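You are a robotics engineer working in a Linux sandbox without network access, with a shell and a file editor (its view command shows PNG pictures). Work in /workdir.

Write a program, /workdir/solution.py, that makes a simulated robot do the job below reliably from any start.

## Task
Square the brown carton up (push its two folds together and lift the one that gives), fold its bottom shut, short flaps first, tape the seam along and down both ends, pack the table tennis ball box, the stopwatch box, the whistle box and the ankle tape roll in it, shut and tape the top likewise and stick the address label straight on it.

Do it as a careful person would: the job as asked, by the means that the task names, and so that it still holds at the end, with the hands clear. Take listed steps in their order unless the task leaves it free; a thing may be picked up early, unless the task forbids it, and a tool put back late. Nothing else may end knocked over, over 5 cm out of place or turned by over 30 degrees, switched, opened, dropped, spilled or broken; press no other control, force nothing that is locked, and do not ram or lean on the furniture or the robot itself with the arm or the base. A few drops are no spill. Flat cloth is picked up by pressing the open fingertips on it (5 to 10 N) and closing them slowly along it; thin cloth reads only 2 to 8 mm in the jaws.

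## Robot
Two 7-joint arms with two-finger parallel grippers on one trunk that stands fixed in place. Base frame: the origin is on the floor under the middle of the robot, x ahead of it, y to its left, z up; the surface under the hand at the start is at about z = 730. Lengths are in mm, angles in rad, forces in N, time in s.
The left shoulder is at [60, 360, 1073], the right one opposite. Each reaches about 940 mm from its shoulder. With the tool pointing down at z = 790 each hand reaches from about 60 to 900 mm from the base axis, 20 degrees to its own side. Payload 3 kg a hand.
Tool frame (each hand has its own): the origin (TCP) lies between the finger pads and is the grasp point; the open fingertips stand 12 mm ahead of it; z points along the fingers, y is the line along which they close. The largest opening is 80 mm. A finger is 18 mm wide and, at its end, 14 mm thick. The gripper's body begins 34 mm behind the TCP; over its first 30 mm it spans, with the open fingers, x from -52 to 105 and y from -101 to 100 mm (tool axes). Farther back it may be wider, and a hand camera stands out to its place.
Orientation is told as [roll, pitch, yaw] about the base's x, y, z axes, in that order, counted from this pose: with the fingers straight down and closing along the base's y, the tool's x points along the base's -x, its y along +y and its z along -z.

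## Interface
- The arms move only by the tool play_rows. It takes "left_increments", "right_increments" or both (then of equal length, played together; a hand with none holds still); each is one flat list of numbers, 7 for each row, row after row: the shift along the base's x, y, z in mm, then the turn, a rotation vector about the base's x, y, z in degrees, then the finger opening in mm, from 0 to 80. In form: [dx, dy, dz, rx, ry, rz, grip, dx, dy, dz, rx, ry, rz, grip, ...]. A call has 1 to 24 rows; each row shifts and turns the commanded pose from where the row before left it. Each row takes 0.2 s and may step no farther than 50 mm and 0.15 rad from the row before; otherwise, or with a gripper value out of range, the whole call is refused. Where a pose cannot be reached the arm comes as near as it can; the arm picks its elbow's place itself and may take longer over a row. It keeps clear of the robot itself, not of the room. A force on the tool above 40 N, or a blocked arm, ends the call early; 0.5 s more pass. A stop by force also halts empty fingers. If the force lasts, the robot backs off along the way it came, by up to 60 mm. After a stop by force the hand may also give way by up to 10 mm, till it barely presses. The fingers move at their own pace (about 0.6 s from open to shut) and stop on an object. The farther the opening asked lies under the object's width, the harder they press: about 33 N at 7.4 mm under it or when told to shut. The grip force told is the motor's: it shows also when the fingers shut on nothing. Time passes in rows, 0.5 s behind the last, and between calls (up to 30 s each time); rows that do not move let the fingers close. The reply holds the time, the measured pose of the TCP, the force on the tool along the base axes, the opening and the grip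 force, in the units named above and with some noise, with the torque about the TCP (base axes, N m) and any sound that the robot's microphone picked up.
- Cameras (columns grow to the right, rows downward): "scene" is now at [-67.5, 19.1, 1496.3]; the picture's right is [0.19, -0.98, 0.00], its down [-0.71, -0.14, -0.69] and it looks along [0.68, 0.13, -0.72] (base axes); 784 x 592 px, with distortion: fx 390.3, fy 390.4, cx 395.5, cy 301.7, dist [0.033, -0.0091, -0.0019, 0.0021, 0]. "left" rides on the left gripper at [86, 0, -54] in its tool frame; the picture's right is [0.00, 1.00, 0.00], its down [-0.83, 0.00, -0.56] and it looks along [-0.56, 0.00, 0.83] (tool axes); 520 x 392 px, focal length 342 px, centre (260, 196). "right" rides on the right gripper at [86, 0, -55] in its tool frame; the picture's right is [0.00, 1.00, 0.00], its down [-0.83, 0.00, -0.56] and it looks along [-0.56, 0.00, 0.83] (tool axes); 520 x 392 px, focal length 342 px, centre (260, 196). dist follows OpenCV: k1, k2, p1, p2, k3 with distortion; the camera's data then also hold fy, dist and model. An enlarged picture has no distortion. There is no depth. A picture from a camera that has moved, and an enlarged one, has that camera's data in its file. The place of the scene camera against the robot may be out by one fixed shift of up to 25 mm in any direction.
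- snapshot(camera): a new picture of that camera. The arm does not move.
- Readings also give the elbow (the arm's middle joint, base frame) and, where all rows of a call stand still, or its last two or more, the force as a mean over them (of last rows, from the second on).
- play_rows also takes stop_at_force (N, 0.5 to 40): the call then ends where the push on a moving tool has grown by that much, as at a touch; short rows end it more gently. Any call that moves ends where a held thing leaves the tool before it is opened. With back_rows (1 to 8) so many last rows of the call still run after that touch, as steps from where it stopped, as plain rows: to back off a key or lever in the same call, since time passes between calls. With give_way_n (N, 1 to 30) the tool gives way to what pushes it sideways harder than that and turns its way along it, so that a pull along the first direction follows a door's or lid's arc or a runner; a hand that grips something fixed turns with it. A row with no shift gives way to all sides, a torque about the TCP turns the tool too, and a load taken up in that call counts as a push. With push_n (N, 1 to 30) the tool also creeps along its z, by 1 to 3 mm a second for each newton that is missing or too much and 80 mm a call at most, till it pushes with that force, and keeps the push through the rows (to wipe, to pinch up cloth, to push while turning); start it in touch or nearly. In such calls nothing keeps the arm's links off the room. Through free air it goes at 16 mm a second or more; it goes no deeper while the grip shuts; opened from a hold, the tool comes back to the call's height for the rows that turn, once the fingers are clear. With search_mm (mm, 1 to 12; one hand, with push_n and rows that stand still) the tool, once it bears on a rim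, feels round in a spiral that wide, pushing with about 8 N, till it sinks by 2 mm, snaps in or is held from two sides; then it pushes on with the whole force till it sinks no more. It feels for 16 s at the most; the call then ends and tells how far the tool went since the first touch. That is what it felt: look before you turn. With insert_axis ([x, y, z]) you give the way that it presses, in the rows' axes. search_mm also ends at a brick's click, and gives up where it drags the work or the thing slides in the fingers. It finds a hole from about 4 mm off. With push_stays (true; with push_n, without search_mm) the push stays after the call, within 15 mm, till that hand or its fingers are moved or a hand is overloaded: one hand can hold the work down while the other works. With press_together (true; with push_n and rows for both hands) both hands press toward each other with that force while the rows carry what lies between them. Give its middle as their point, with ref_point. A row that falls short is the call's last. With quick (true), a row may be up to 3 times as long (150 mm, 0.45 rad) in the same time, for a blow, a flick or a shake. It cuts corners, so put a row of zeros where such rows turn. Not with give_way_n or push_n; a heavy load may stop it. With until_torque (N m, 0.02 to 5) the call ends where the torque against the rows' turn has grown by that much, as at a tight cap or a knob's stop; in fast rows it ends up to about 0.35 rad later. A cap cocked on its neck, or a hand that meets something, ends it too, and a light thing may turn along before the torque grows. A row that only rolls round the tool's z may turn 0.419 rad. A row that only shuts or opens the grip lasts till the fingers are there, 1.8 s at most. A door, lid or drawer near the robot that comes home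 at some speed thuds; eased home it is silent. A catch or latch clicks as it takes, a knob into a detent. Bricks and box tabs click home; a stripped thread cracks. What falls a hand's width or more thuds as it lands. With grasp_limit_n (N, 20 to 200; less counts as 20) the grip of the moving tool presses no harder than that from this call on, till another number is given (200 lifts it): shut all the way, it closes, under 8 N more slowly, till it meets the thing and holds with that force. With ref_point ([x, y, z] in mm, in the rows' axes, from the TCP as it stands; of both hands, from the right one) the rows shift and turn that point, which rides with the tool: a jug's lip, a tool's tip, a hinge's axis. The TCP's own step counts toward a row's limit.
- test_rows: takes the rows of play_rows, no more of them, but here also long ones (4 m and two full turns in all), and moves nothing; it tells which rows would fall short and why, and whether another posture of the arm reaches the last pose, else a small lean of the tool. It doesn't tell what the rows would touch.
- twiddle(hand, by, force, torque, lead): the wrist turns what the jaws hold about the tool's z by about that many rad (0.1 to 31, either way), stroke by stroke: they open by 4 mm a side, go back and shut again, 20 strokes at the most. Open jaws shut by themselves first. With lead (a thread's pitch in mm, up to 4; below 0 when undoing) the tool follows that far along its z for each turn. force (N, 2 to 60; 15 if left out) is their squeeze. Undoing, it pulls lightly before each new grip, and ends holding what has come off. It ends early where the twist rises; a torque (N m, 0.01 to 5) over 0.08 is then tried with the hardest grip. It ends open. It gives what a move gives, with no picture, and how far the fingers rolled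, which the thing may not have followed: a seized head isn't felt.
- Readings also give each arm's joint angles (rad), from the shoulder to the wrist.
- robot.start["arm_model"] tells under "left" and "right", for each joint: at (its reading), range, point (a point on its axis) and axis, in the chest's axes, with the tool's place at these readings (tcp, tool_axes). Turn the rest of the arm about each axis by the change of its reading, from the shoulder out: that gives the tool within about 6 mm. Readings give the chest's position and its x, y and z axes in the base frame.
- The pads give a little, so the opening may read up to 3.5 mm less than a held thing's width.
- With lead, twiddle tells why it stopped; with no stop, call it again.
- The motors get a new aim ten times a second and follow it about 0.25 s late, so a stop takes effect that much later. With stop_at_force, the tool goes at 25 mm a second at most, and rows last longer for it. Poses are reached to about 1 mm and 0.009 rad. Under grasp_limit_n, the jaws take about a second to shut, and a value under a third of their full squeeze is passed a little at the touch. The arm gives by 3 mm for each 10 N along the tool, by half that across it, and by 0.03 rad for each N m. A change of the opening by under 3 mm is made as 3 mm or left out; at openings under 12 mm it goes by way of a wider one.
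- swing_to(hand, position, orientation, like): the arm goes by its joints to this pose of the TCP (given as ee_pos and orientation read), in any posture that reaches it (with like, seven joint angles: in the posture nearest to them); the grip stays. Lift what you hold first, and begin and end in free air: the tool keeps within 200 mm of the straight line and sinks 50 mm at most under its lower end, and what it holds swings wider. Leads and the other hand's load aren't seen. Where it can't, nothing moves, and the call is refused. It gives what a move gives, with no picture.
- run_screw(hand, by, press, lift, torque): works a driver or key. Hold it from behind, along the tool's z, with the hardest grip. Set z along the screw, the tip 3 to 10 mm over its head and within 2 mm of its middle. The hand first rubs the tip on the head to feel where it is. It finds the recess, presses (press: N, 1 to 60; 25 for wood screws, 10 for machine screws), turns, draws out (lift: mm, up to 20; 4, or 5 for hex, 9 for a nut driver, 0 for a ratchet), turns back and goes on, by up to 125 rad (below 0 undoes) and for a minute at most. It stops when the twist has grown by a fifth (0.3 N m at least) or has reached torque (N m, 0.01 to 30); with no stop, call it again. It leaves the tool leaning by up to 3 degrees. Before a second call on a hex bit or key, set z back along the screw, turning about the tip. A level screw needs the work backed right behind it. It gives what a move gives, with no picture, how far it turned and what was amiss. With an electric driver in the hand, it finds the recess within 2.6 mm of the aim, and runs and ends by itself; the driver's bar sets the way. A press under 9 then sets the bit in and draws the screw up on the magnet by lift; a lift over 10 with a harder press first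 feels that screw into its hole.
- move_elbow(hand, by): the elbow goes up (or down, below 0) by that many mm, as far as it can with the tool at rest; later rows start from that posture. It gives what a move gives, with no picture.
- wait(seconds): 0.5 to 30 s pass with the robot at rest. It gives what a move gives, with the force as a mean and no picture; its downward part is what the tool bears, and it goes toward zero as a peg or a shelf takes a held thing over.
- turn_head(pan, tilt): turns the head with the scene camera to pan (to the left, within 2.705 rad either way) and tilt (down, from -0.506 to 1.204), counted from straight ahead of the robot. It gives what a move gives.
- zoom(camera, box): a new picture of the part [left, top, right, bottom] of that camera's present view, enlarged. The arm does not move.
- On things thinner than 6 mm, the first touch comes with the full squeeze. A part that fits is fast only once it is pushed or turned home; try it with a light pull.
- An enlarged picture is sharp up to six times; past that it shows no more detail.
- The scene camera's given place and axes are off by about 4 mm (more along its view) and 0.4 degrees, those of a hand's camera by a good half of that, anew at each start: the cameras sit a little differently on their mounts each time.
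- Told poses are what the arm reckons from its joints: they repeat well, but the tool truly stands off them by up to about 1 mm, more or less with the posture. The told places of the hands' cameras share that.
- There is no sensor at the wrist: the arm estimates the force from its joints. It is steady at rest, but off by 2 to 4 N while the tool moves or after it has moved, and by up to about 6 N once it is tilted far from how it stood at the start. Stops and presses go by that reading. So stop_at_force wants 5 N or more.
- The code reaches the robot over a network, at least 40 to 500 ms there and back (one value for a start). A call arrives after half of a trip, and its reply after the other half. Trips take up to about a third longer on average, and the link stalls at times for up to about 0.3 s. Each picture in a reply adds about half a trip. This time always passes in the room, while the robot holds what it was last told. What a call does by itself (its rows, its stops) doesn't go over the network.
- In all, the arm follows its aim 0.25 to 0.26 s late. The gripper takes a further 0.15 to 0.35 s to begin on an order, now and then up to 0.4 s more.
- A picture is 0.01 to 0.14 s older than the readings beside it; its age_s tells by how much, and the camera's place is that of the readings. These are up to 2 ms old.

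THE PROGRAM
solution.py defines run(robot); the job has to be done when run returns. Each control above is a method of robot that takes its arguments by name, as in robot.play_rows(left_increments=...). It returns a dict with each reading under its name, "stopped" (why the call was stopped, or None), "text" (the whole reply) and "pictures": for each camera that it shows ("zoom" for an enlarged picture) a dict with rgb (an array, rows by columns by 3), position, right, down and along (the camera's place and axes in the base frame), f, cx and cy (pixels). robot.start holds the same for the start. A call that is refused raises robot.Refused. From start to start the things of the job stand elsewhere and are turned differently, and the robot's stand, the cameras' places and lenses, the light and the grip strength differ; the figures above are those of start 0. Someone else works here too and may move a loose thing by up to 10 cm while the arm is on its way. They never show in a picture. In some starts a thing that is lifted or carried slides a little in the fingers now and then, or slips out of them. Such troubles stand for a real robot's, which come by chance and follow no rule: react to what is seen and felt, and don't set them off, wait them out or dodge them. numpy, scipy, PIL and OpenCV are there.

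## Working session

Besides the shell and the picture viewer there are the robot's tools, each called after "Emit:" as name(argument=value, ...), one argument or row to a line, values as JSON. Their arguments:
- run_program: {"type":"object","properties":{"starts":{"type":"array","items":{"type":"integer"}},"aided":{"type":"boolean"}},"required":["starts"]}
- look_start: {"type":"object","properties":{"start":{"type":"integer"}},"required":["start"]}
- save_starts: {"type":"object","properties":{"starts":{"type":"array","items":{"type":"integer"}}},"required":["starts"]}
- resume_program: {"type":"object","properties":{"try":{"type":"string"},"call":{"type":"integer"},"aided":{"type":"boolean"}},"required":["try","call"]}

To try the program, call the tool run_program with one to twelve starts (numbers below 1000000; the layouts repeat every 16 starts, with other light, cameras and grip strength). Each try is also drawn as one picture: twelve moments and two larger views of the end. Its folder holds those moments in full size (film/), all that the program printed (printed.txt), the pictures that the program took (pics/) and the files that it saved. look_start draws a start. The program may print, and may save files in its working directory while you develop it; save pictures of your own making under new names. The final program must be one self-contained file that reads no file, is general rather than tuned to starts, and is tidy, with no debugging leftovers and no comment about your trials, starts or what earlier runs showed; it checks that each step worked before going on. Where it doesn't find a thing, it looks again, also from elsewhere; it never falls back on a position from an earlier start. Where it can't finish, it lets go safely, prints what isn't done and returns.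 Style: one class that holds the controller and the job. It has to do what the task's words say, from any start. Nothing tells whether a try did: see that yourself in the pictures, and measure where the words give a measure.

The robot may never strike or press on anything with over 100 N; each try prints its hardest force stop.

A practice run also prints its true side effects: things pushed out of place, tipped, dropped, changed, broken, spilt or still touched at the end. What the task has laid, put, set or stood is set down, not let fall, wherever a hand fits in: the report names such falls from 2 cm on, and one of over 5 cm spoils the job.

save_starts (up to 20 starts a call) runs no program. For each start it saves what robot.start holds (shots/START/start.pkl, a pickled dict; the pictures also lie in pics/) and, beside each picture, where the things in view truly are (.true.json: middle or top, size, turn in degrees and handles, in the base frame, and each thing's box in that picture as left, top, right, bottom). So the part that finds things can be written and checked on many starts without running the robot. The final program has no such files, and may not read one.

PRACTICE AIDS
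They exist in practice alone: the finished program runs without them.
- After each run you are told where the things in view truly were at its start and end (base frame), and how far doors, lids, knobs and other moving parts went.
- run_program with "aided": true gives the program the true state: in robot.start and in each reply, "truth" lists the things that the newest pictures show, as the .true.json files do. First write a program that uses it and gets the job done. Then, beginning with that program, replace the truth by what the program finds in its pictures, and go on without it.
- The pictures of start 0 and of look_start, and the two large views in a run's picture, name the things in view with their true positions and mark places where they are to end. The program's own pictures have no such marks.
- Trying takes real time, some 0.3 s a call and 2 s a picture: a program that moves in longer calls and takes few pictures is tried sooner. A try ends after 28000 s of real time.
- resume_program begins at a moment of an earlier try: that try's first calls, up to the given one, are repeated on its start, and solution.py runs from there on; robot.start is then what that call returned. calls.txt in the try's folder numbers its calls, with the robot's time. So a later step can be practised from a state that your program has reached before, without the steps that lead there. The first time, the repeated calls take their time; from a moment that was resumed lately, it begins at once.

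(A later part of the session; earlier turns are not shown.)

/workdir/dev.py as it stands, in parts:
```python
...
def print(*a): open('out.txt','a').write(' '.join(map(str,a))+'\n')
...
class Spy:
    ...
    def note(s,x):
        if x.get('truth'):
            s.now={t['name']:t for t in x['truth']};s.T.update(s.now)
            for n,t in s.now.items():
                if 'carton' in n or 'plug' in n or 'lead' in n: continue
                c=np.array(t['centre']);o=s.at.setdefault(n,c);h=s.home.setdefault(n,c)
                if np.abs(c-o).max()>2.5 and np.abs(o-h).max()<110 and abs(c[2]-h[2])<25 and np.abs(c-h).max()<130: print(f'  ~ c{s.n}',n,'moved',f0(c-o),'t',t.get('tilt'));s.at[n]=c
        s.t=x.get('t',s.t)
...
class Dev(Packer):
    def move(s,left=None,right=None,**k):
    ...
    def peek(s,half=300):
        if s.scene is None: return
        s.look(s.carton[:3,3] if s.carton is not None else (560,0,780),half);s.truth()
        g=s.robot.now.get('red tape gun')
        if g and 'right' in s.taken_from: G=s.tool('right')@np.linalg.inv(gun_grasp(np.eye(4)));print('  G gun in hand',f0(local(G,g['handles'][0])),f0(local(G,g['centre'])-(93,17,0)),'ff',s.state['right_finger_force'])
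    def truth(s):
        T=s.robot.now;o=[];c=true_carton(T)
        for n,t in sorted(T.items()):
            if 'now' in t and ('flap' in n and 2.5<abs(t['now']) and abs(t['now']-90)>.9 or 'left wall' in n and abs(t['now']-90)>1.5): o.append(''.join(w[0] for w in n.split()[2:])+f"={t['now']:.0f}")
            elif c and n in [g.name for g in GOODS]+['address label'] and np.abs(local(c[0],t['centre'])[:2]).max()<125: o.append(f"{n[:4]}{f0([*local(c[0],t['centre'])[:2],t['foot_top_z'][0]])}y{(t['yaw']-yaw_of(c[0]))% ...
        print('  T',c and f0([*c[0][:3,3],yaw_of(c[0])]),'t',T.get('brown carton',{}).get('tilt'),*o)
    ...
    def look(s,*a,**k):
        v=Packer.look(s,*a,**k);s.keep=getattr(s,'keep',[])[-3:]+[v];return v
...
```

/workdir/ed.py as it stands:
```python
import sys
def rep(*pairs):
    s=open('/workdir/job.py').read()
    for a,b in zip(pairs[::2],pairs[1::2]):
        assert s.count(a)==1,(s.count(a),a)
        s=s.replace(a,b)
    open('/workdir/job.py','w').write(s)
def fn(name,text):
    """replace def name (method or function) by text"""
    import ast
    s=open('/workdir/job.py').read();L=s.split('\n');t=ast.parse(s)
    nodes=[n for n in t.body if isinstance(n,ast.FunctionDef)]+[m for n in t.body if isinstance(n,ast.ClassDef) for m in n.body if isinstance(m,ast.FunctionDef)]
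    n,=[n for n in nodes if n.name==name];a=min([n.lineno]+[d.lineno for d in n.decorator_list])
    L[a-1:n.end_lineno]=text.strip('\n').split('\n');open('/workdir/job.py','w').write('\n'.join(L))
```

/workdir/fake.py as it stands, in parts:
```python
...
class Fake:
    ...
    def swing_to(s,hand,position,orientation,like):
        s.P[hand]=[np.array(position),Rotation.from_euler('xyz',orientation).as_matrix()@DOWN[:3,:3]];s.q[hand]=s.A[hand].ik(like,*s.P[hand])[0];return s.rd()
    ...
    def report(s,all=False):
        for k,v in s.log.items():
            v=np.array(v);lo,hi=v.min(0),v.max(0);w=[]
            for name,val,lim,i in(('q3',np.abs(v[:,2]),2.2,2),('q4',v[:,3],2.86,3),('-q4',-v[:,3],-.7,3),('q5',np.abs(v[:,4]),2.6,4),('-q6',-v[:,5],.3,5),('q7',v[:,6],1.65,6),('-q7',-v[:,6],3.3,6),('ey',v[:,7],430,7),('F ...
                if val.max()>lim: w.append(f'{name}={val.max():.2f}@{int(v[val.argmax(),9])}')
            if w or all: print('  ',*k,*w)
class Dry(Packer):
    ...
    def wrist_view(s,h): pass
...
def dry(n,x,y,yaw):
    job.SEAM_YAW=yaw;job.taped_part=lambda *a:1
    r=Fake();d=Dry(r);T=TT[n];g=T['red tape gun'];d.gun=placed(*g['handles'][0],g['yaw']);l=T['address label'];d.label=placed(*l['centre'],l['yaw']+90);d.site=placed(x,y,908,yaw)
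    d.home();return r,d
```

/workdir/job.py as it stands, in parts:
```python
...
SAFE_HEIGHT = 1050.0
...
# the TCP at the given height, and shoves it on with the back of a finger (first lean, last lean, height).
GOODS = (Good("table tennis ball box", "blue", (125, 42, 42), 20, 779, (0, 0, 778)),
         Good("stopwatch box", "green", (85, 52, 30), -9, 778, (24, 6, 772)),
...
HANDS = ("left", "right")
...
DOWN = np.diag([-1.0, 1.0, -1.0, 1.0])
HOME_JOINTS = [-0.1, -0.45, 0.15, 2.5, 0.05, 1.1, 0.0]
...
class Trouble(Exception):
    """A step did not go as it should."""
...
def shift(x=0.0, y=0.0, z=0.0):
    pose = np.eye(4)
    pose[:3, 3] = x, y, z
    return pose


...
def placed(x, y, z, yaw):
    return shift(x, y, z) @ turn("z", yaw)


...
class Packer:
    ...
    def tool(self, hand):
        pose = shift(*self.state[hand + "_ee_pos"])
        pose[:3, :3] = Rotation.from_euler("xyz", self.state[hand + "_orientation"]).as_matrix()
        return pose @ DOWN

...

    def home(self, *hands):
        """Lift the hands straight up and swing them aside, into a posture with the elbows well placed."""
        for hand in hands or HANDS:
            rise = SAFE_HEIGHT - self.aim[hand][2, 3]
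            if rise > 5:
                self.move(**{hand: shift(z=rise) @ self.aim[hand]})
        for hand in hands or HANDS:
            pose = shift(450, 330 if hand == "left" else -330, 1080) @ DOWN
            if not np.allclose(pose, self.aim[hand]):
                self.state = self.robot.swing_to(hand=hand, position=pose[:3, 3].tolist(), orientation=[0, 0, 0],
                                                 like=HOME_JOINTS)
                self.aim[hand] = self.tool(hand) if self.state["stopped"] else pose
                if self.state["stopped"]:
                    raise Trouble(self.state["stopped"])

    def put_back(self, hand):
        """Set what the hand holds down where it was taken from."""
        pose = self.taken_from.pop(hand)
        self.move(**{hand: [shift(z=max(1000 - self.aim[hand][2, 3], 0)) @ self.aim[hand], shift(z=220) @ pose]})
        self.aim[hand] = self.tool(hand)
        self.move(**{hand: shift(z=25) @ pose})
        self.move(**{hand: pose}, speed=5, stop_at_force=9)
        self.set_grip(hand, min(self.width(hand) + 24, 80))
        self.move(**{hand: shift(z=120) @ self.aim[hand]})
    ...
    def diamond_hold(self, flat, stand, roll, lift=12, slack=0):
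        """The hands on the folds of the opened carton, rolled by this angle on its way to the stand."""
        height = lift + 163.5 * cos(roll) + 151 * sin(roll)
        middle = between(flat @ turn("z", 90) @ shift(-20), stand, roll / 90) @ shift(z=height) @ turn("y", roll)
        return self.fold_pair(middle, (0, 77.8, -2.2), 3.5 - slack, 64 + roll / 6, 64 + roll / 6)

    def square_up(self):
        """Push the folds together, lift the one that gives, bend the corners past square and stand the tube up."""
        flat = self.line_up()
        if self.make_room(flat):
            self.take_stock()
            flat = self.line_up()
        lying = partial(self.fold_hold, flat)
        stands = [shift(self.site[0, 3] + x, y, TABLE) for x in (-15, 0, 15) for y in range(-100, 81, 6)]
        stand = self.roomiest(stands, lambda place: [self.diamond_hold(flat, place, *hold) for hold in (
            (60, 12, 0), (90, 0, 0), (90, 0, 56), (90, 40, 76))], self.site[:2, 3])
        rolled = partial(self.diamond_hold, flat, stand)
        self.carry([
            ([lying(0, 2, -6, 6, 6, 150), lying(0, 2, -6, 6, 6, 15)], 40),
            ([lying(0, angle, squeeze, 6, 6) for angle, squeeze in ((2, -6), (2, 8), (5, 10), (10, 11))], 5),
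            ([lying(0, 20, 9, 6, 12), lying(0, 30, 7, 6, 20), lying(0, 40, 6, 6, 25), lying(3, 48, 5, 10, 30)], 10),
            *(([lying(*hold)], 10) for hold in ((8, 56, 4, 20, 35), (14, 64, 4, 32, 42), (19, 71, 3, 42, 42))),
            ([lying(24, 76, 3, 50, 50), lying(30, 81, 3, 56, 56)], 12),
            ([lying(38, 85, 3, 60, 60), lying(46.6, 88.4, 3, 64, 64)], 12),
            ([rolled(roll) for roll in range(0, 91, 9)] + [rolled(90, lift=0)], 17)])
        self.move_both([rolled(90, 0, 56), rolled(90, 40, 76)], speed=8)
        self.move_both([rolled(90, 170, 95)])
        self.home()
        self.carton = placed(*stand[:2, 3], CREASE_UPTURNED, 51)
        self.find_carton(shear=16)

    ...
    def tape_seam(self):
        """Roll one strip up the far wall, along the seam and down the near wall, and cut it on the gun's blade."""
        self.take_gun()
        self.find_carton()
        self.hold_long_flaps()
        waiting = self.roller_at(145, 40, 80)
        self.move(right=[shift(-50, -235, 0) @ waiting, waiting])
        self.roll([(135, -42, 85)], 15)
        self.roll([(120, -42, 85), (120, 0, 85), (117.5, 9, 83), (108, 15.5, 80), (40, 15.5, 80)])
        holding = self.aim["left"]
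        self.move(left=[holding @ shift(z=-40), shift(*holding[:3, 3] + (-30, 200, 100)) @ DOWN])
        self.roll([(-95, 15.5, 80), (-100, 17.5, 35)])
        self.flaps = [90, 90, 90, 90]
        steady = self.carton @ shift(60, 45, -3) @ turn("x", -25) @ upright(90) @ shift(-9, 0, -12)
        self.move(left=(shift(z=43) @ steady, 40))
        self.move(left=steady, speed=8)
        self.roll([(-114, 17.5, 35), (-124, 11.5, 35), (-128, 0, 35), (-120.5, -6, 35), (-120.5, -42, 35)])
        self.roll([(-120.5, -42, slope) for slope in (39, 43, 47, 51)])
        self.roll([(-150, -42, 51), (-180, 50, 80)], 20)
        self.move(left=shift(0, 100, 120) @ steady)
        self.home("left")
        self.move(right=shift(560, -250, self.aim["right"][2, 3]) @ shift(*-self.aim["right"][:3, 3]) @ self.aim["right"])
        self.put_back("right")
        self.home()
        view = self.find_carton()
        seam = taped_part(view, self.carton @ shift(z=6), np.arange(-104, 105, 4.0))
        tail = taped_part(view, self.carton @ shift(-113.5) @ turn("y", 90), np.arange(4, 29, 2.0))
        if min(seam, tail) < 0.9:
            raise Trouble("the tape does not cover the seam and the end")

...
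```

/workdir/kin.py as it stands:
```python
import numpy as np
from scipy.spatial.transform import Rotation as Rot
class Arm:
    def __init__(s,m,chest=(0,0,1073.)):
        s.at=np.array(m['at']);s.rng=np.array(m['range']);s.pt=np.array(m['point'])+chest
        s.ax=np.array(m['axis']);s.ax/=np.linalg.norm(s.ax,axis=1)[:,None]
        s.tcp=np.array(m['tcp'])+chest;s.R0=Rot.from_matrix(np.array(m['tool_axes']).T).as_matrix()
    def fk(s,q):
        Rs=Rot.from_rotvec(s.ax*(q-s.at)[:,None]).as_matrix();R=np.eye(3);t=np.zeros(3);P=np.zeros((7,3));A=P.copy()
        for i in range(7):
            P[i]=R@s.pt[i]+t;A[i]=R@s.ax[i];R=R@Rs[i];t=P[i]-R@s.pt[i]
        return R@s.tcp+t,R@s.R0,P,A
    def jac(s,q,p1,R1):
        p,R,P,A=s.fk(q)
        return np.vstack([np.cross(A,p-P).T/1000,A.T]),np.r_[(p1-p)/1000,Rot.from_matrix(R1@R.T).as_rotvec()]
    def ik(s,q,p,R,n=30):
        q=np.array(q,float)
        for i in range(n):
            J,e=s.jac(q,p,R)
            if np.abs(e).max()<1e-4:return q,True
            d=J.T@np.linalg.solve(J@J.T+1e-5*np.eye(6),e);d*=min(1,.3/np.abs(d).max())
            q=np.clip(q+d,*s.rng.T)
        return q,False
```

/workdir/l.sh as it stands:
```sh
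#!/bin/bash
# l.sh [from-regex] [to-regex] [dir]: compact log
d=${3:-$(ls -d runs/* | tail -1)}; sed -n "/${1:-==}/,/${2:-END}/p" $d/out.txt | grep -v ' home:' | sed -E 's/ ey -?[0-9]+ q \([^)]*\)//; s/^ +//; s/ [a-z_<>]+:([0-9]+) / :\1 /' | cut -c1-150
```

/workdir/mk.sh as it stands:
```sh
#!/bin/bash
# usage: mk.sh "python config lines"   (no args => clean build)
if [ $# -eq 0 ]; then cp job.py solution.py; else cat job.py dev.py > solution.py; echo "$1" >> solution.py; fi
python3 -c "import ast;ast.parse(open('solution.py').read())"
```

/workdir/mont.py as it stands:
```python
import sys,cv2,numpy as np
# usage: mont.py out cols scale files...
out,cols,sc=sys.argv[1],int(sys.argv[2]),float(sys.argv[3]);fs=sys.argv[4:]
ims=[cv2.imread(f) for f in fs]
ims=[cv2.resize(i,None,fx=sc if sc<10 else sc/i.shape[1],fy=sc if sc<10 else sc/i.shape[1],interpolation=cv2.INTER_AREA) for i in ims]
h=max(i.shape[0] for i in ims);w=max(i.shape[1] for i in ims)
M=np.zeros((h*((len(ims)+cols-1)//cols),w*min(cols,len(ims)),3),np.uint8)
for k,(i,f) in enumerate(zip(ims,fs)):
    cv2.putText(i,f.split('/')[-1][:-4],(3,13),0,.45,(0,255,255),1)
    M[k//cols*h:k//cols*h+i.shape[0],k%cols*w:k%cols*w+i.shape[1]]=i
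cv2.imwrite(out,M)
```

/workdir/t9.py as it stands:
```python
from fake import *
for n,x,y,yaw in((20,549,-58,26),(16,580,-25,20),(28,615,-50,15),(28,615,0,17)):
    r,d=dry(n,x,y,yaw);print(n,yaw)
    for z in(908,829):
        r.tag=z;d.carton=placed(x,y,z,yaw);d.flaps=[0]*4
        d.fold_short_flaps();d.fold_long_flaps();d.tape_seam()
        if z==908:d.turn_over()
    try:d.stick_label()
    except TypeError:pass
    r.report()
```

View /workdir/v/m.png

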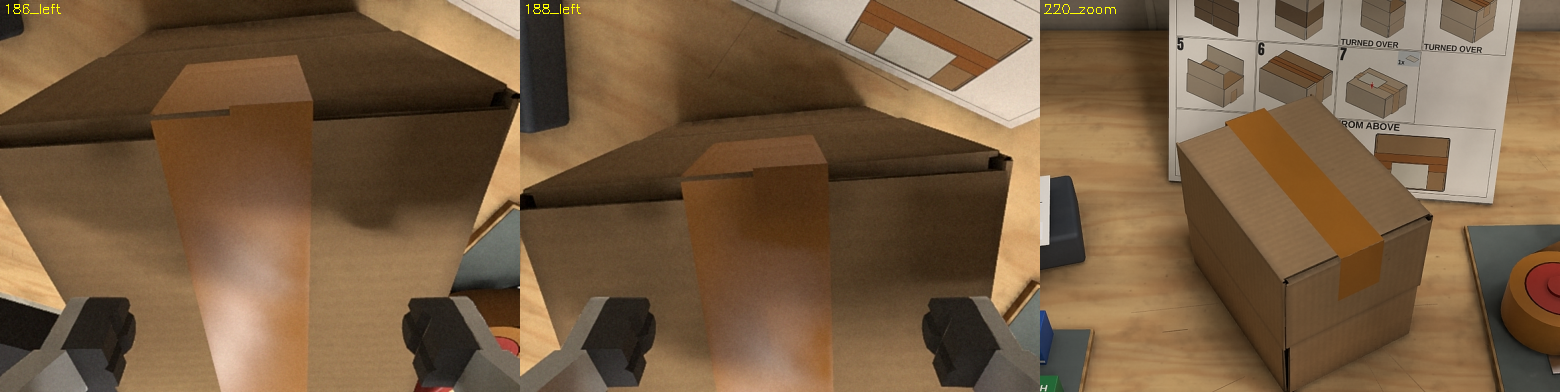

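```bash
cd /workdir && ls runs/052_start20/film; cat runs/052_start20/calls.txt | tail -7; for d in runs/04[0-9]_* runs/050*; do grep -H '~' $d/out.txt 2>/dev/null | grep -v -E 'gun moved \((-?[0-9]),(-?[0-9]),' | head -3; done | cut -c6-110
```

```text
00_0s.png
01_17s.png
02_35s.png
03_54s.png
04_71s.png
05_91s.png
06_120s.png
07_143s.png
08_168s.png
09_204s.png
10_242s.png
11_279s.png
148 267.2 s play_rows
149 268.6 s swing_to
150 268.7 s zoom
151 273.3 s play_rows
152 273.4 s snapshot
153 278.6 s play_rows
154 278.7 s snapshot
040_start17/out.txt:         ~~~~^^^
040_start17/out.txt:    ~~~~^^^^^^^^^^^^^^^^^^^^^^^^^^^^^^^^^^^^
040_start19/out.txt:         ~~~~^^^
040_start19/out.txt:    ~~~~^^^^^^^^^^^^^^^^^^^^^^^^^^^^^^^^^^^^
040_start20/out.txt:         ~~~~^^^
040_start20/out.txt:              ~~~^^^^^^^^^^^^^^^^
041_start28/out.txt:                                                                                     
047_start20/out.txt:  ~ c43 tape gun board moved (3,-1,0) t 0
050_start28/out.txt:  ~ c44 stopwatch box moved (-26,-16,0) t 0
050_start31/out.txt:  ~ c47 table tennis ball box moved (0,22,0) t 0
050_start31/out.txt:  ~ c47 stopwatch box moved (0,22,0) t 0
050_start31/out.txt:  ~ c47 whistle box moved (0,22,0) t 0
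```

```bash
cd /workdir
cat > x.sh <<'E'
#!/bin/bash
d=$(ls -d runs/* | tail -1); sed -E 's/ ey -?[0-9]+ q \([^)]*\)//; s/^ +//; s/ [a-z_<>]+:([0-9]+) / /' $d/out.txt | grep -v -E "${1:-^$}" | cut -c1-150
E
chmod +x x.sh
./mk.sh "AT=('050_start20',129)
def main(d):
    d.carton=placed(556.8,-27.6,908,28);d.flaps=[90]*4;d.grip=dict(left=40,right=0);d.taken_from['right']=0
    d.aim['right']=d.roller_at(-100,17.5,35)
    for p in [(-110,16,35),(-118,11,35),(-121,3,35),(-119,-4,35),(-118,-14,35),(-118,-28,35),(-118,-42,35)]: d.roll([p])
    d.peek()
    for s in (39,43,47,51): d.roll([(-118,-42,s)])
    d.roll([(-150, -42, 51), (-180, 50, 80)], 20);d.move(right=shift(0,-150,0)@d.aim['right']);v=d.look(d.carton[:3,3],200)
    taped_part(v, d.carton @ shift(-113.5) @ turn('y', 90), np.arange(4, 29, 2.0))
"
```

```text
(no output)
```

Emit:
resume_program(
  try="050_start20",
  call=129,
  aided=true,
)

```text
start 20: the program ran to its end; ended at 251 s after 15 calls; force stops 0; side effects: parcel gun is still touched; parcel front bottom is still touched; picture: runs/053_start20/film.png
truly, at the start (base frame, mm): table tennis ball box middle [324.0, 408.0, 761.0], turned 85.0 degrees; brown carton inside top [365.0, 136.0, 813.0], turned -94.0 degrees; stopwatch box middle [408.0, 445.0, 755.0], turned 85.0 degrees; whistle box middle [393.0, 336.0, 754.0], turned 85.0 degrees; ankle tape roll middle [469.0, 359.0, 759.0], turned 85.0 degrees; address label middle [589.0, 260.0, 805.0], turned -70.0 degrees; gear board middle [399.0, 401.0, 735.0], turned 85.0 degrees; yellow plug middle [563.0, 514.0, 737.0], turned 90.0 degrees; blue plug middle [563.0, 486.0, 737.0], turned 90.0 degrees; yellow plug middle [563.0, 546.0, 737.0], turned 90.0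 degrees; red plug middle [563.0, 574.0, 737.0], turned 90.0 degrees; blue plug middle [563.0, 454.0, 737.0], turned 90.0 degrees; red plug middle [563.0, 606.0, 737.0], turned 90.0 degrees; brown carton left top flap middle [499.0, 158.0, 738.0], turned to 0.0 degrees (shut 90.0, open 0.0); brown carton front top flap middle [501.0, 127.0, 732.0], turned to 0.0 degrees (shut 90.0, open 0.0); brown carton back top flap middle [491.0, -32.0, 741.0], turned to 0.0 degrees (shut 90.0, open 0.0)
truly, at the end (base frame, mm): brown carton middle [534.0, 54.0, 861.0], turned -148.0 degrees; table tennis ball box middle [324.0, 408.0, 761.0], turned 85.0 degrees; brown carton inside top [577.0, -15.0, 906.0], turned -148.0 degrees; stopwatch box middle [408.0, 445.0, 755.0], turned 85.0 degrees; whistle box middle [393.0, 336.0, 754.0], turned 85.0 degrees; ankle tape roll middle [469.0, 359.0, 759.0], turned 85.0 degrees; address label middle [589.0, 260.0, 805.0], turned -70.0 degrees; brown carton front bottom flap middle [556.0, 20.0, 912.0], turned to 90.3 degrees (shut 90.0, open 0.0); red tape gun middle [422.0, -248.0, 1106.0], turned 32.0 degrees; brown carton back bottom flap middle [601.0, -49.0, 912.0], turned to 90.2 degrees (shut 90.0, open 0.0); brown carton right bottom flap middle [518.0, -51.0, 908.0], turned to 90.0 degrees (shut 90.0, open 0.0); brown carton back wall middle [623.0, -83.0, 861.0], turned to 89.0 degrees (shut 90.0, open 0.0); brown carton front top flap middle [534.0, 54.0, 770.0], turned to -0.2 degrees (shut 90.0, open 0.0); brown carton right wall middle [483.0, -73.0, 861.0], turned to 91.0 degrees (shut 90.0, open 0.0); brown carton right top flap middle [483.0, -73.0, 774.0], turned to 0.0 degrees (shut 90.0, open 0.0); carton leaflet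 middle [831.0, 91.0, 863.0], turned -85.0 degrees
truly, parts that move: brown carton left top flap turns from 90 (shut) to 0 (open) degrees: 0 at the start, 0 to 0 on the way, -0 at the end; brown carton front top flap turns from 90 (shut) to 0 (open) degrees: 0 at the start, -0.4 to 1.6 on the way, -0.2 at the end; brown carton back top flap turns from 90 (shut) to 0 (open) degrees: 0 at the start, 0 to 4.2 on the way, 1.9 at the end; brown carton left wall turns from 90 (shut) to 0 (open) degrees: 2 at the start, 2 to 135 on the way, 91 at the end; brown carton back wall turns from 90 (shut) to 0 (open) degrees: 178 at the start, 45 to 178 on the way, 89 at the end; brown carton left bottom flap turns from 90 (shut) to 0 (open) degrees: 0 at the start, 0 to 121.6 on the way, 90 at the end; brown carton front bottom flap turns from 90 (shut) to 0 (open) degrees: 0 at the start, -0.6 to 90.3 on the way, 90.3 at the end; brown carton back bottom flap turns from 90 (shut) to 0 (open) degrees: 0 at the start, -2.9 to 90.2 on the way, 90.2 at the end
```

```bash
cd /workdir && ./x.sh
```

```text
~ c130 red tape gun moved (-8,-5,-2) t 91
R c130 (349,-136,1054) e (1.7,2.9,-0.6) F (-1,-1,-6) w 22.0 Tq[0.36, -0.1, 0.18]
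~ c131 red tape gun moved (-6,-3,-5) t 91
R c131 (342,-140,1049) e (1.9,3.0,-0.4) F (1,-2,-7) w 22.0 Tq[0.5, -0.07, 0.42]
~ c132 red tape gun moved (-4,-2,-8) t 91
R c132 (339,-141,1041) e (1.5,3.1,-0.7) F (0,-3,-8) w 22.0 Tq[0.49, -0.08, 0.31]
~ c133 red tape gun moved (2,2,-7) t 91
R c133 (341,-140,1034) e (1.5,3.2,-0.8) F (0,-2,-6) w 22.0 Tq[0.36, -0.08, 0.3]
R c134 (342,-140,1024) e (2.0,2.7,-0.0) F (0,-1,-7) w 22.0 Tq[0.36, 0.03, 0.31]
R c135 (342,-140,1010) e (1.7,2.9,-0.7) F (1,-2,-8) w 22.0 Tq[0.59, 0.03, 0.29]
R c136 (342,-140,996) e (1.6,2.7,-0.2) F (-1,-2,-5) w 22.0 Tq[0.15, -0.15, 0.09]
T (578,-14,908,32) t 90
G gun in hand (-1,0,1) (-1,-1,-0) ff 21.3
R c138 (350,-136,1005) e (1.3,2.6,0.0) F (-0,-2,-7) w 22.0 Tq[0.35, -0.05, 0.16]
R c139 (359,-131,1013) e (1.3,3.0,0.4) F (-1,-2,-7) w 22.0 Tq[0.38, -0.09, 0.16]
R c140 (368,-126,1020) e (1.7,2.9,0.1) F (-1,-0,-7) w 22.0 Tq[0.32, -0.14, 0.16]
R c141 (378,-120,1026) e (1.4,3.1,-0.8) F (-2,-2,-6) w 22.0 Tq[0.31, -0.19, 0.12]
! c142 heard: snap
R c142 (402,-109,1140) e (1.9,2.1,-0.4) F (0,-3,-6) w 22.0 Tq[0.36, -0.19, 0.22]
R c143 (402,-258,1140) e (1.5,2.8,-0.7) F (0,-2,-5) w 22.0 Tq[0.36, -0.11, 0.22]
taped 0.0
END t250.7 real28
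```

```bash
cd /workdir; ./l.sh 'turn the carton' 'END' runs/050_start31 | cut -c1-130; python3 mont.py v/m.png 4 400 $(ls runs/050_start31/pics/*.png | tail -8)
```

```text
== turn the carton over c184 t336.2 real403
P carton c185 s0.47 (551,-22,31) err (0.3,-0.9,0.7) shear 0.0/-0.5 [90, 90, 90, 90] 
T (550,-22,908,30) t 90
L :957 c186 (434,174,1028) e (-0.2,-1.7,0.2) F (-1,-0,-0) w 39.8 
R :957 c186 (670,-219,1029) e (1.1,0.5,0.8) F (-0,-1,2) w 46.0 
L :958 c187 (496,71,834) e (0.1,-0.2,0.9) F (-2,0,-0) w 69.7 
R :958 c187 (607,-115,835) e (0.8,-0.0,1.1) F (-2,2,-1) w 69.9 
L :958 c188 (502,60,845) e (-2.5,4.4,-1.0) F (-10,13,-1) w 70.2 
R :958 c188 (603,-107,847) e (5.3,-7.0,1.5) F (5,-11,-1) w 70.2 
L :958 c189 (502,61,829) e (-2.3,5.4,-0.3) F (-10,14,-1) w 70.2 
R :958 c189 (602,-107,831) e (4.1,-6.5,1.7) F (4,-12,-0) w 70.2 
L :958 c190 (502,61,816) e (-2.4,5.1,-0.9) F (-10,13,-1) w 70.2 
R :958 c190 (602,-107,818) e (4.5,-6.8,1.6) F (3,-12,-1) w 70.2 
L :964 c191 (497,70,818) e (1.0,-1.4,1.8) F (-2,1,-1) w 69.7 
R :964 c191 (607,-114,818) e (0.0,0.9,1.6) F (-4,3,-1) w 69.9 
L :965 c192 (472,112,1047) e (0.4,0.0,0.8) F (-1,1,-2) w 69.7 
R :965 c192 (632,-156,1048) e (0.6,0.9,1.5) F (-4,2,-2) w 69.9 
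== pack the table tennis ball box c195 t365.2 real434
P table tennis ball box (464,310,90) s0.72 err (0.4,-1.4,0.2) z740.0 t0
L :989 c198 (463,301,810) e (-0.6,-0.8,-0.7) F (-1,0,1) w 79.8 
P still True 0.63 0.63
L :991 c200 (463,301,810) e (-0.4,-0.5,-0.5) F (-1,-0,-0) w 63.7 
L :992 c201 (463,301,779) e (-0.2,-0.5,-0.2) F (-0,0,0) w 63.7 
L :993 c202 (463,301,779) e (-0.3,-0.5,0.0) F (-0,-0,0) w 41.3 
L :996 c203 (464,301,990) e (0.2,-0.6,0.5) F (-1,-1,-0) w 41.3 
P carton c204 s0.53 (551,-22,31) err (-1.7,-0.6,-0.2) shear 0.0/None [0, 0, 0, 0] 
T (552,-21,829,31) t 90
L :1017 c205 (554,-29,975) e (-0.5,-1.6,-0.2) F (-1,-0,-0) w 41.3 
L :1018 c206 (556,-33,819) e (-0.9,-0.8,-1.2) F (-0,0,0) w 41.3 
L :1021 c207 (532,-44,779) e (-0.7,-1.2,0.0) F (0,-1,1) w 41.1 
L :1025 c208 (532,-44,779) e (-0.6,-1.2,0.0) F (1,-2,0) w 50.2 
L :1027 c209 (544,-36,804) e (-0.4,-0.9,-0.2) F (0,0,0) w 50.2 
L :1030 c210 (554,-30,804) e (-0.5,-0.7,-0.5) F (-1,0,0) w 2.3 
! c211 stopped in row 5 (left hand): changed by as much as was asked; cp now lies on the row's line, as far along as the tool got
L :1031 c211 (555,-31,791) e (0.0,0.0,0.0) F (1,0,0) w 0.0 
L :1034 c212 (554,-27,975) e (-0.3,0.7,-0.1) F (-0,-0,-0) w 0.0 
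== pack the stopwatch box c216 t403.9 real479
P stopwatch box (384,265,90) s0.67 err (0.4,-1.4,0.1) z740.0 t0
L :989 c219 (384,257,799) e (0.8,0.1,0.4) F (-1,-0,2) w 79.8 
P still True 0.57 0.57
L :991 c221 (385,257,799) e (1.0,0.2,0.1) F (-1,0,1) w 79.8 
L :992 c222 (384,257,766) e (0.9,0.4,-0.8) F (-1,-1,-0) w 79.8 
L :993 c223 (384,257,766) e (0.9,0.5,-0.8) F (-1,-1,-1) w 51.0 
L :996 c224 (384,256,989) e (0.2,-0.1,-0.7) F (-1,-0,-1) w 51.0 
P carton c225 s0.47 (555,-26,28) err (-0.7,-1.9,-0.5) shear 0.0/None [0, 0, 0, 0] 
T (554,-24,829,28) t 90 tabl(-28,-13,734)y7t7
L :1017 c226 (558,-31,974) e (0.9,0.7,-1.2) F (-0,1,-1) w 51.0 
L :1018 c227 (560,-36,819) e (0.6,0.2,-0.7) F (1,-1,-0) w 51.0 
! c228 stopped in row 6 (left hand): changed by as much as was asked; cp now lies on the row's line, as far along as the tool got
L :1021 c228 (564,-34,806) e (0.0,0.0,0.0) F (-0,0,2) w 50.7 
X 
T (554,-26,829,28) t 90 stop(5,-4,778)y0t2 tabl(-25,-13,734)y10t5
Could not pack the stopwatch box: the stopwatch box did not get down into the carton
L :514 c230 (383,257,986) e (-0.7,0.7,-0.9) F (-1,-0,-1) w 51.0 
L :516 c232 (383,256,793) e (-0.3,-0.2,0.8) F (-0,-0,0) w 51.0 
L :517 c233 (384,257,768) e (0.5,0.0,0.9) F (-0,-1,0) w 51.0 
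L :518 c234 (384,257,768) e (0.4,0.0,1.0) F (-1,-1,1) w 74.9 
L :519 c235 (384,256,888) e (0.0,-1.1,1.0) F (-0,-1,-1) w 74.9 
R :528 c238 (450,-330,1080) e (0.1,-0.1,0.3) F (-1,-0,-1) w 69.9 
STOP
END t443.5 real530
```

View /workdir/v/m.png

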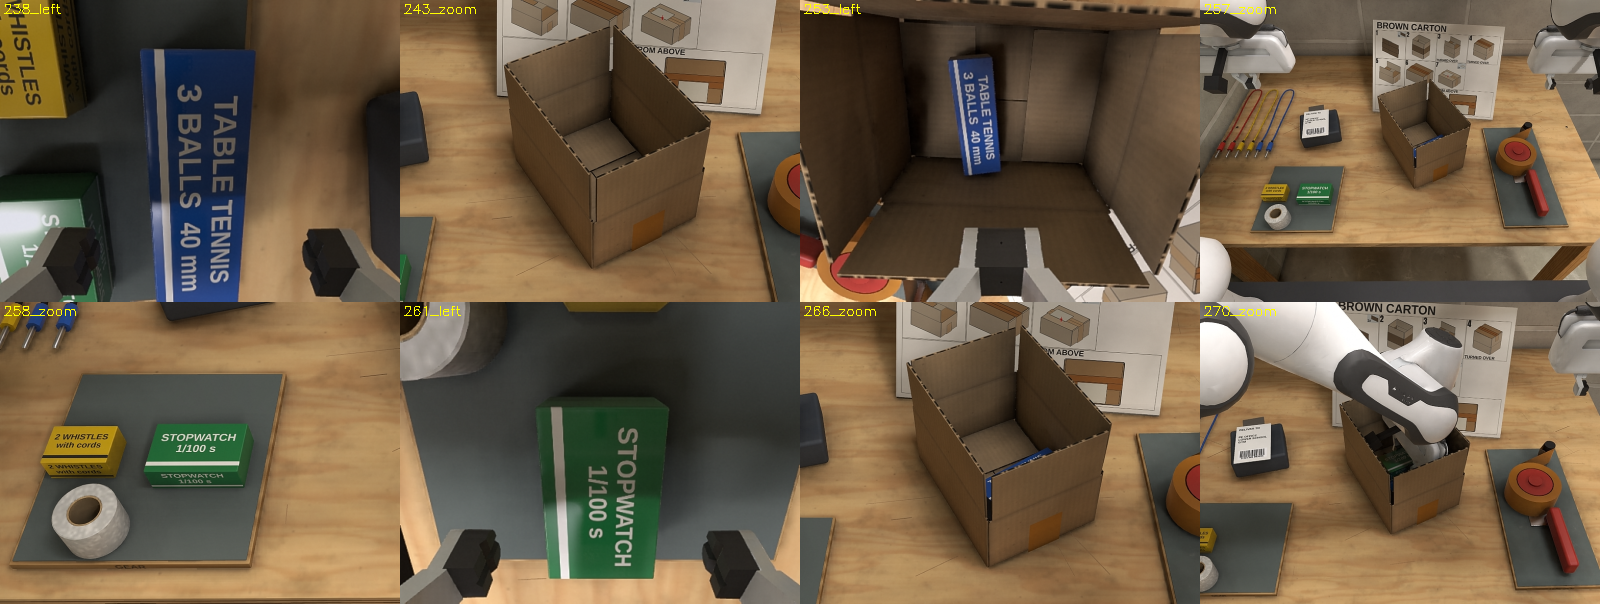

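```bash
cd /workdir && python3 - <<'E'
from ed import *
rep("3.5 - slack, 64 + roll / 6, 64 + roll / 6)","4 - slack, 64 + roll / 6, 88)",
"""            ([lying(38, 85, 3, 60, 60), lying(46.6, 88.4, 3, 64, 64)], 12),
""","""            ([lying(38, 85, 3, 60, 60), lying(46.6, 88.4, 3, 64, 64), lying(46.6, 88.4, 4, 64, 88)], 12),
""",
"[(-114, 17.5, 35), (-124, 11.5, 35), (-128, 0, 35), (-120.5, -6, 35), (-120.5, -42, 35)]","[(x, z, 28) for x, z in ((-112, 17), (-121, 11), (-123, 3), (-118, -5), (-118, -42))]",
"[(-120.5, -42, slope) for slope in (39, 43, 47, 51)]","[(-118, -42, slope) for slope in range(31, 52, 4)]",
"(-100, 17.5, 35)","(-100, 17.5, 28)",
"20, 779, (0, 0, 778))","20, 779, (-8, 0, 778))")
fn('home','''
    def home(self, *hands):
        """Lift the hands straight up and swing them aside, into a posture with the elbows well placed."""
        for hand in hands or HANDS:
            rise = SAFE_HEIGHT - self.aim[hand][2, 3]
            if rise > 5:
                self.move(**{hand: shift(z=rise) @ self.aim[hand]})
        for hand in hands or HANDS:
            pose = shift(450, 330 if hand == "left" else -330, 1080) @ DOWN
            if not np.allclose(pose, self.aim[hand]):
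                try:
                    self.swing(hand, pose)
                except self.robot.Refused:
                    self.move(**{hand: pose})
                    self.swing(hand, pose)

    def swing(self, hand, pose):
        self.state = self.robot.swing_to(hand=hand, position=pose[:3, 3].tolist(), orientation=[0, 0, 0],
                                         like=HOME_JOINTS)
        self.aim[hand] = self.tool(hand) if self.state["stopped"] else pose
        if self.state["stopped"]:
            raise Trouble(self.state["stopped"])
''')
s=open('dev.py').read()
s=s.replace("""        s.look(s.carton[:3,3] if s.carton is not None else (560,0,780),half);s.truth()
""","""        s.look(s.carton[:3,3] if s.carton is not None else (560,0,780),half)
        if 'pack' in (s.cur or ''): a=s.robot.now;s.wrist_view('left');s.robot.now={**a,**s.robot.now}
        s.truth()
""")
s=s.replace("if np.abs(c-o).max()>2.5 and","if np.abs(c-o).max()>2.5 and not('red tape' in n and max(c[2],o[2])>775) and")
open('dev.py','w').write(s)
E
cat > t11.py <<'E'
from fake import *
for X,Y,sx,sy in((396,-14,571,-28),(558,-6,570,-4),(698,-62,614,-88),(434,60,573,-70),(640,-100,600,40)):
    r,d=dry(16,sx,sy,20);print(X,Y)
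    d.line_up=lambda:placed(X,Y,730,-90);d.make_room=lambda f:False;d.roomiest=lambda *a:shift(sx,sy,730)
    d.square_up();r.report()
E
python3 t11.py; python3 t9.py | grep -E '^[0-9]|tape_seam'
```

```text
396 -14
    square_up l q4=2.88@770 ey=574.31@770
    square_up r q4=2.92@770
558 -6
698 -62
434 60
640 -100
    square_up l ey=442.01@770
20 26
   908 tape_seam r q4=2.93@930
   829 tape_seam r q4=2.89@930
   829 tape_seam l q7=1.78@924
16 20
   908 tape_seam r q4=2.93@930
   829 tape_seam r q4=2.88@930
28 15
   908 tape_seam r q4=2.90@930
28 17
```

```bash
cd /workdir && grep 'L square_up' runs/050_start31/out.txt | sed -E 's/.*(c[0-9]+ \([^)]*\)).* ey/\1 ey/' ; ./mk.sh "FAILS=0;WATCH=('pack',)"
```

```text
c78 (377,190,758) ey 279 q (0.3,0.3,0.3,2.8,0.8,-0.0,-1.8) 
c79 (377,184,743) ey 269 q (0.4,0.4,0.3,2.7,0.8,-0.0,-1.8) 
c80 (377,160,756) ey 289 q (0.2,0.4,0.5,2.7,0.9,-0.0,-1.8) 
c81 (377,151,773) ey 368 q (-0.4,0.5,0.9,2.7,0.9,-0.1,-2.0) 
c83 (378,142,793) ey 334 q (-0.2,0.3,0.7,2.6,1.7,0.3,-2.7) 
c84 (378,131,810) ey 343 q (-0.3,0.3,0.7,2.7,1.7,0.5,-2.8) 
c85 (378,110,845) ey 348 q (-0.3,0.2,0.7,2.7,1.7,0.8,-2.8) 
c86 (378,79,890) ey 333 q (-0.3,0.1,0.8,2.7,1.8,0.9,-2.8) 
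c87 (564,66,881) ey 406 q (-0.3,0.8,0.5,2.0,1.3,1.3,-1.1) 
c89 (560,135,921) ey 375 q (-0.1,0.6,0.2,2.1,1.4,1.6,-1.1) 
c91 (559,154,1052) ey 375 q (-0.2,0.3,0.2,2.1,1.4,1.7,-0.9) 
```

Emit:
run_program(
  starts=[20,22,28],
  aided=true,
)

```text
start 20: the program ran to its end; ended at 137 s after 84 calls; force stops 0; side effects: none; picture: runs/054_start20/film.png
truly, at the start (base frame, mm): table tennis ball box middle [324.0, 408.0, 761.0], turned 85.0 degrees; brown carton inside top [365.0, 136.0, 813.0], turned -94.0 degrees; stopwatch box middle [408.0, 445.0, 755.0], turned 85.0 degrees; whistle box middle [393.0, 336.0, 754.0], turned 85.0 degrees; ankle tape roll middle [469.0, 359.0, 759.0], turned 85.0 degrees; address label middle [589.0, 260.0, 805.0], turned -70.0 degrees; gear board middle [399.0, 401.0, 735.0], turned 85.0 degrees; yellow plug middle [563.0, 514.0, 737.0], turned 90.0 degrees; blue plug middle [563.0, 486.0, 737.0], turned 90.0 degrees; yellow plug middle [563.0, 546.0, 737.0], turned 90.0 degrees; red plug middle [563.0, 574.0, 737.0], turned 90.0 degrees; blue plug middle [563.0, 454.0, 737.0], turned 90.0 degrees; red plug middle [563.0, 606.0, 737.0], turned 90.0 degrees; brown carton left top flap middle [499.0, 158.0, 738.0], turned to 0.0 degrees (shut 90.0, open 0.0); brown carton front top flap middle [501.0, 127.0, 732.0], turned to 0.0 degrees (shut 90.0, open 0.0); brown carton back top flap middle [491.0, -32.0, 741.0], turned to 0.0 degrees (shut 90.0, open 0.0)
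truly, at the end (base frame, mm): brown carton middle [513.0, 53.0, 861.0], turned -149.0 degrees; table tennis ball box middle [324.0, 408.0, 761.0], turned 85.0 degrees; brown carton inside top [555.0, -17.0, 906.0], turned -149.0 degrees; stopwatch box middle [408.0, 445.0, 755.0], turned 85.0 degrees; whistle box middle [393.0, 336.0, 754.0], turned 85.0 degrees; ankle tape roll middle [469.0, 359.0, 759.0], turned 85.0 degrees; address label middle [591.0, 276.0, 805.0], turned -85.0 degrees; brown carton back bottom flap middle [595.0, -89.0, 953.0], turned to -0.6 degrees (shut 90.0, open 0.0); brown carton front bottom flap middle [513.0, 54.0, 953.0], turned to -1.0 degrees (shut 90.0, open 0.0); red tape gun middle [468.0, -342.0, 769.0], turned 0.0 degrees; brown carton right bottom flap middle [489.0, -57.0, 927.0], turned to 62.8 degrees (shut 90.0, open 0.0); brown carton right wall middle [458.0, -75.0, 861.0], turned to 89.3 degrees (shut 90.0, open 0.0); tape gun board middle [478.0, -341.0, 735.0], turned -86.0 degrees; gear board middle [399.0, 401.0, 735.0], turned 85.0 degrees; brown carton back wall middle [595.0, -89.0, 861.0], turned to 90.7 degrees (shut 90.0, open 0.0); label feeder middle [612.0, 273.0, 767.0], turned -73.0 degrees
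truly, parts that move: brown carton left top flap turns from 90 (shut) to 0 (open) degrees: 0 at the start, 0 to 0 on the way, 0 at the end; brown carton front top flap turns from 90 (shut) to 0 (open) degrees: 0 at the start, 0 to 0.4 on the way, 0.4 at the end; brown carton back top flap turns from 90 (shut) to 0 (open) degrees: 0 at the start, -0.3 to 1.6 on the way, 0.9 at the end; brown carton left wall turns from 90 (shut) to 0 (open) degrees: 2 at the start, 2 to 135 on the way, 89.3 at the end; brown carton back wall turns from 90 (shut) to 0 (open) degrees: 178 at the start, 45 to 178 on the way, 90.7 at the end; brown carton left bottom flap turns from 90 (shut) to 0 (open) degrees: 0 at the start, 0 to 0 on the way, 0 at the end; brown carton front bottom flap turns from 90 (shut) to 0 (open) degrees: 0 at the start, -1 to 0.2 on the way, -1 at the end; brown carton back bottom flap turns from 90 (shut) to 0 (open) degrees: 0 at the start, -0.6 to 0.1 on the way, -0.6 at the end

start 22: the program ran to its end; ended at 255 s after 137 calls; force stops 1, the hardest at 41 N; side effects: none; picture: runs/054_start22/film.png
truly, at the start (base frame, mm): brown carton middle [555.0, 57.0, 732.0], turned -71.0 degrees; table tennis ball box middle [627.0, 344.0, 761.0], turned -99.0 degrees; brown carton inside top [512.0, 43.0, 813.0], turned -71.0 degrees; stopwatch box middle [541.0, 312.0, 755.0], turned -99.0 degrees; whistle box middle [563.0, 420.0, 754.0], turned -99.0 degrees; ankle tape roll middle [485.0, 402.0, 759.0], turned -99.0 degrees; address label middle [759.0, 338.0, 805.0], turned -110.0 degrees; brown carton back bottom flap middle [521.0, -124.0, 741.0], turned to 0.0 degrees (shut 90.0, open 0.0); brown carton front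 bottom flap middle [468.0, 27.0, 732.0], turned to 0.0 degrees (shut 90.0, open 0.0); gear board middle [553.0, 356.0, 735.0], turned -99.0 degrees; brown carton back wall middle [607.0, -94.0, 741.0], turned to 178.0 degrees (shut 90.0, open 0.0); brown carton left bottom flap middle [462.0, 57.0, 738.0], turned to 0.0 degrees (shut 90.0, open 0.0); brown carton left wall middle [545.0, 86.0, 738.0], turned to 2.0 degrees (shut 90.0, open 0.0); brown carton back top flap middle [694.0, -64.0, 741.0], turned to 0.0 degrees (shut 90.0, open 0.0); blue plug middle [713.0, 504.0, 737.0], turned 90.0 degrees; blue plug middle [713.0, 536.0, 737.0], turned 90.0 degrees
truly, at the end (base frame, mm): brown carton middle [575.0, 59.0, 861.0], turned -152.0 degrees; table tennis ball box middle [627.0, 344.0, 761.0], turned -99.0 degrees; brown carton inside top [614.0, -13.0, 906.0], turned -152.0 degrees; stopwatch box middle [541.0, 312.0, 755.0], turned -99.0 degrees; whistle box middle [563.0, 420.0, 754.0], turned -99.0 degrees; ankle tape roll middle [485.0, 402.0, 759.0], turned -99.0 degrees; address label middle [759.0, 338.0, 805.0], turned -110.0 degrees; brown carton right bottom flap middle [552.0, -47.0, 908.0], turned to 90.0 degrees (shut 90.0, open 0.0); brown carton right wall middle [516.0, -66.0, 861.0], turned to 90.1 degrees (shut 90.0, open 0.0); gear board middle [553.0, 356.0, 735.0], turned -99.0 degrees; red tape gun middle [610.0, -327.0, 769.0], turned 7.0 degrees; brown carton back bottom flap middle [634.0, -49.0, 912.0], turned to 90.3 degrees (shut 90.0, open 0.0); brown carton front bottom flap middle [595.0, 23.0, 912.0], turned to 90.3 degrees (shut 90.0, open 0.0); tape gun board middle [622.0, -332.0, 735.0], turned -84.0 degrees; brown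 carton back wall middle [654.0, -85.0, 861.0], turned to 89.9 degrees (shut 90.0, open 0.0); brown carton right top flap middle [516.0, -66.0, 774.0], turned to -0.0 degrees (shut 90.0, open 0.0)
truly, parts that move: brown carton back bottom flap turns from 90 (shut) to 0 (open) degrees: 0 at the start, -4.4 to 90.3 on the way, 90.3 at the end; brown carton front bottom flap turns from 90 (shut) to 0 (open) degrees: 0 at the start, -1 to 90.3 on the way, 90.3 at the end; brown carton back wall turns from 90 (shut) to 0 (open) degrees: 178 at the start, 45 to 178 on the way, 89.9 at the end; brown carton left bottom flap turns from 90 (shut) to 0 (open) degrees: 0 at the start, 0 to 121.9 on the way, 90 at the end; brown carton left wall turns from 90 (shut) to 0 (open) degrees: 2 at the start, 2 to 135 on the way, 90.1 at the end; brown carton back top flap turns from 90 (shut) to 0 (open) degrees: 0 at the start, 0 to 4.4 on the way, 0.8 at the end; brown carton front top flap turns from 90 (shut) to 0 (open) degrees: 0 at the start, -0.9 to 1.9 on the way, -0.9 at the end; brown carton left top flap turns from 90 (shut) to 0 (open) degrees: 0 at the start, 0 to 0 on the way, 0 at the end

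start 28: the program ran to its end; ended at 436 s after 194 calls; force stops 0; side effects: none; picture: runs/054_start28/film.png
truly, at the start (base frame, mm): brown carton middle [673.0, 5.0, 732.0], turned -99.0 degrees; table tennis ball box middle [733.0, 260.0, 761.0], turned -90.0 degrees; brown carton inside top [629.0, 12.0, 813.0], turned -99.0 degrees; stopwatch box middle [653.0, 215.0, 755.0], turned -90.0 degrees; whistle box middle [658.0, 325.0, 754.0], turned -90.0 degrees; ankle tape roll middle [584.0, 295.0, 759.0], turned -90.0 degrees; address label middle [842.0, 264.0, 805.0], turned -96.0 degrees; brown carton back bottom flap middle [559.0, -139.0, 741.0], turned to 0.0 degrees (shut 90.0, open 0.0); brown carton right bottom flap middle [558.0, -169.0, 735.0], turned to -0.0 degrees (shut 90.0, open 0.0); brown carton back wall middle [649.0, -153.0, 741.0], turned to 178.0 degrees (shut 90.0, open 0.0); brown carton back top flap middle [740.0, -166.0, 741.0], turned to 0.0 degrees (shut 90.0, open 0.0); brown carton front bottom flap middle [583.0, 19.0, 732.0], turned to 0.0 degrees (shut 90.0, open 0.0); brown carton left bottom flap middle [591.0, 48.0, 738.0], turned to 0.0 degrees (shut 90.0, open 0.0); brown carton left wall middle [678.0, 35.0, 738.0], turned to 2.0 degrees (shut 90.0, open 0.0); red tape gun middle [717.0, -372.0, 769.0], turned -9.0 degrees; brown carton front top flap middle [763.0, -8.0, 732.0], turned to 0.0 degrees (shut 90.0, open 0.0)
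truly, at the end (base frame, mm): brown carton middle [592.0, 36.0, 782.0], turned 18.0 degrees; table tennis ball box middle [733.0, 260.0, 761.0], turned -90.0 degrees; stopwatch box middle [653.0, 215.0, 755.0], turned -90.0 degrees; whistle box middle [658.0, 325.0, 754.0], turned -90.0 degrees; ankle tape roll middle [584.0, 295.0, 759.0], turned -90.0 degrees; address label middle [842.0, 264.0, 805.0], turned -96.0 degrees; brown carton left top flap middle [511.0, -77.0, 870.0], turned to -0.0 degrees (shut 90.0, open 0.0); brown carton back top flap middle [642.0, -119.0, 874.0], turned to 0.3 degrees (shut 90.0, open 0.0); brown carton front top flap middle [592.0, 36.0, 874.0], turned to 0.7 degrees (shut 90.0, open 0.0); brown carton left wall middle [511.0, -77.0, 782.0], turned to 90.2 degrees (shut 90.0, open 0.0); gear board middle [658.0, 260.0, 735.0], turned -90.0 degrees; brown carton back wall middle [642.0, -120.0, 782.0], turned to 89.8 degrees (shut 90.0, open 0.0); red tape gun middle [717.0, -373.0, 769.0], turned -8.0 degrees; tape gun board middle [723.0, -379.0, 735.0], turned -99.0 degrees; brown carton left bottom flap middle [549.0, -64.0, 736.0], turned to 90.0 degrees (shut 90.0, open 0.0); store door lever middle [98.0, 602.0, 1021.0], turned to -0.0 degrees (shut 0.0, open 40.0)
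truly, parts that move: brown carton back bottom flap turns from 90 (shut) to 0 (open) degrees: 0 at the start, -4.6 to 90.3 on the way, 90.2 at the end; brown carton right bottom flap turns from 90 (shut) to 0 (open) degrees: -0 at the start, -0 to 122 on the way, 90 at the end; brown carton back wall turns from 90 (shut) to 0 (open) degrees: 178 at the start, 45 to 178 on the way, 89.8 at the end; brown carton back top flap turns from 90 (shut) to 0 (open) degrees: 0 at the start, 0 to 4 on the way, 0.3 at the end; brown carton front bottom flap turns from 90 (shut) to 0 (open) degrees: 0 at the start, -0.3 to 90.3 on the way, 90.3 at the end; brown carton left bottom flap turns from 90 (shut) to 0 (open) degrees: 0 at the start, 0 to 124.4 on the way, 90 at the end; brown carton left wall turns from 90 (shut) to 0 (open) degrees: 2 at the start, 2 to 135 on the way, 90.2 at the end; brown carton front top flap turns from 90 (shut) to 0 (open) degrees: 0 at the start, 0 to 1.8 on the way, 0.7 at the end
```

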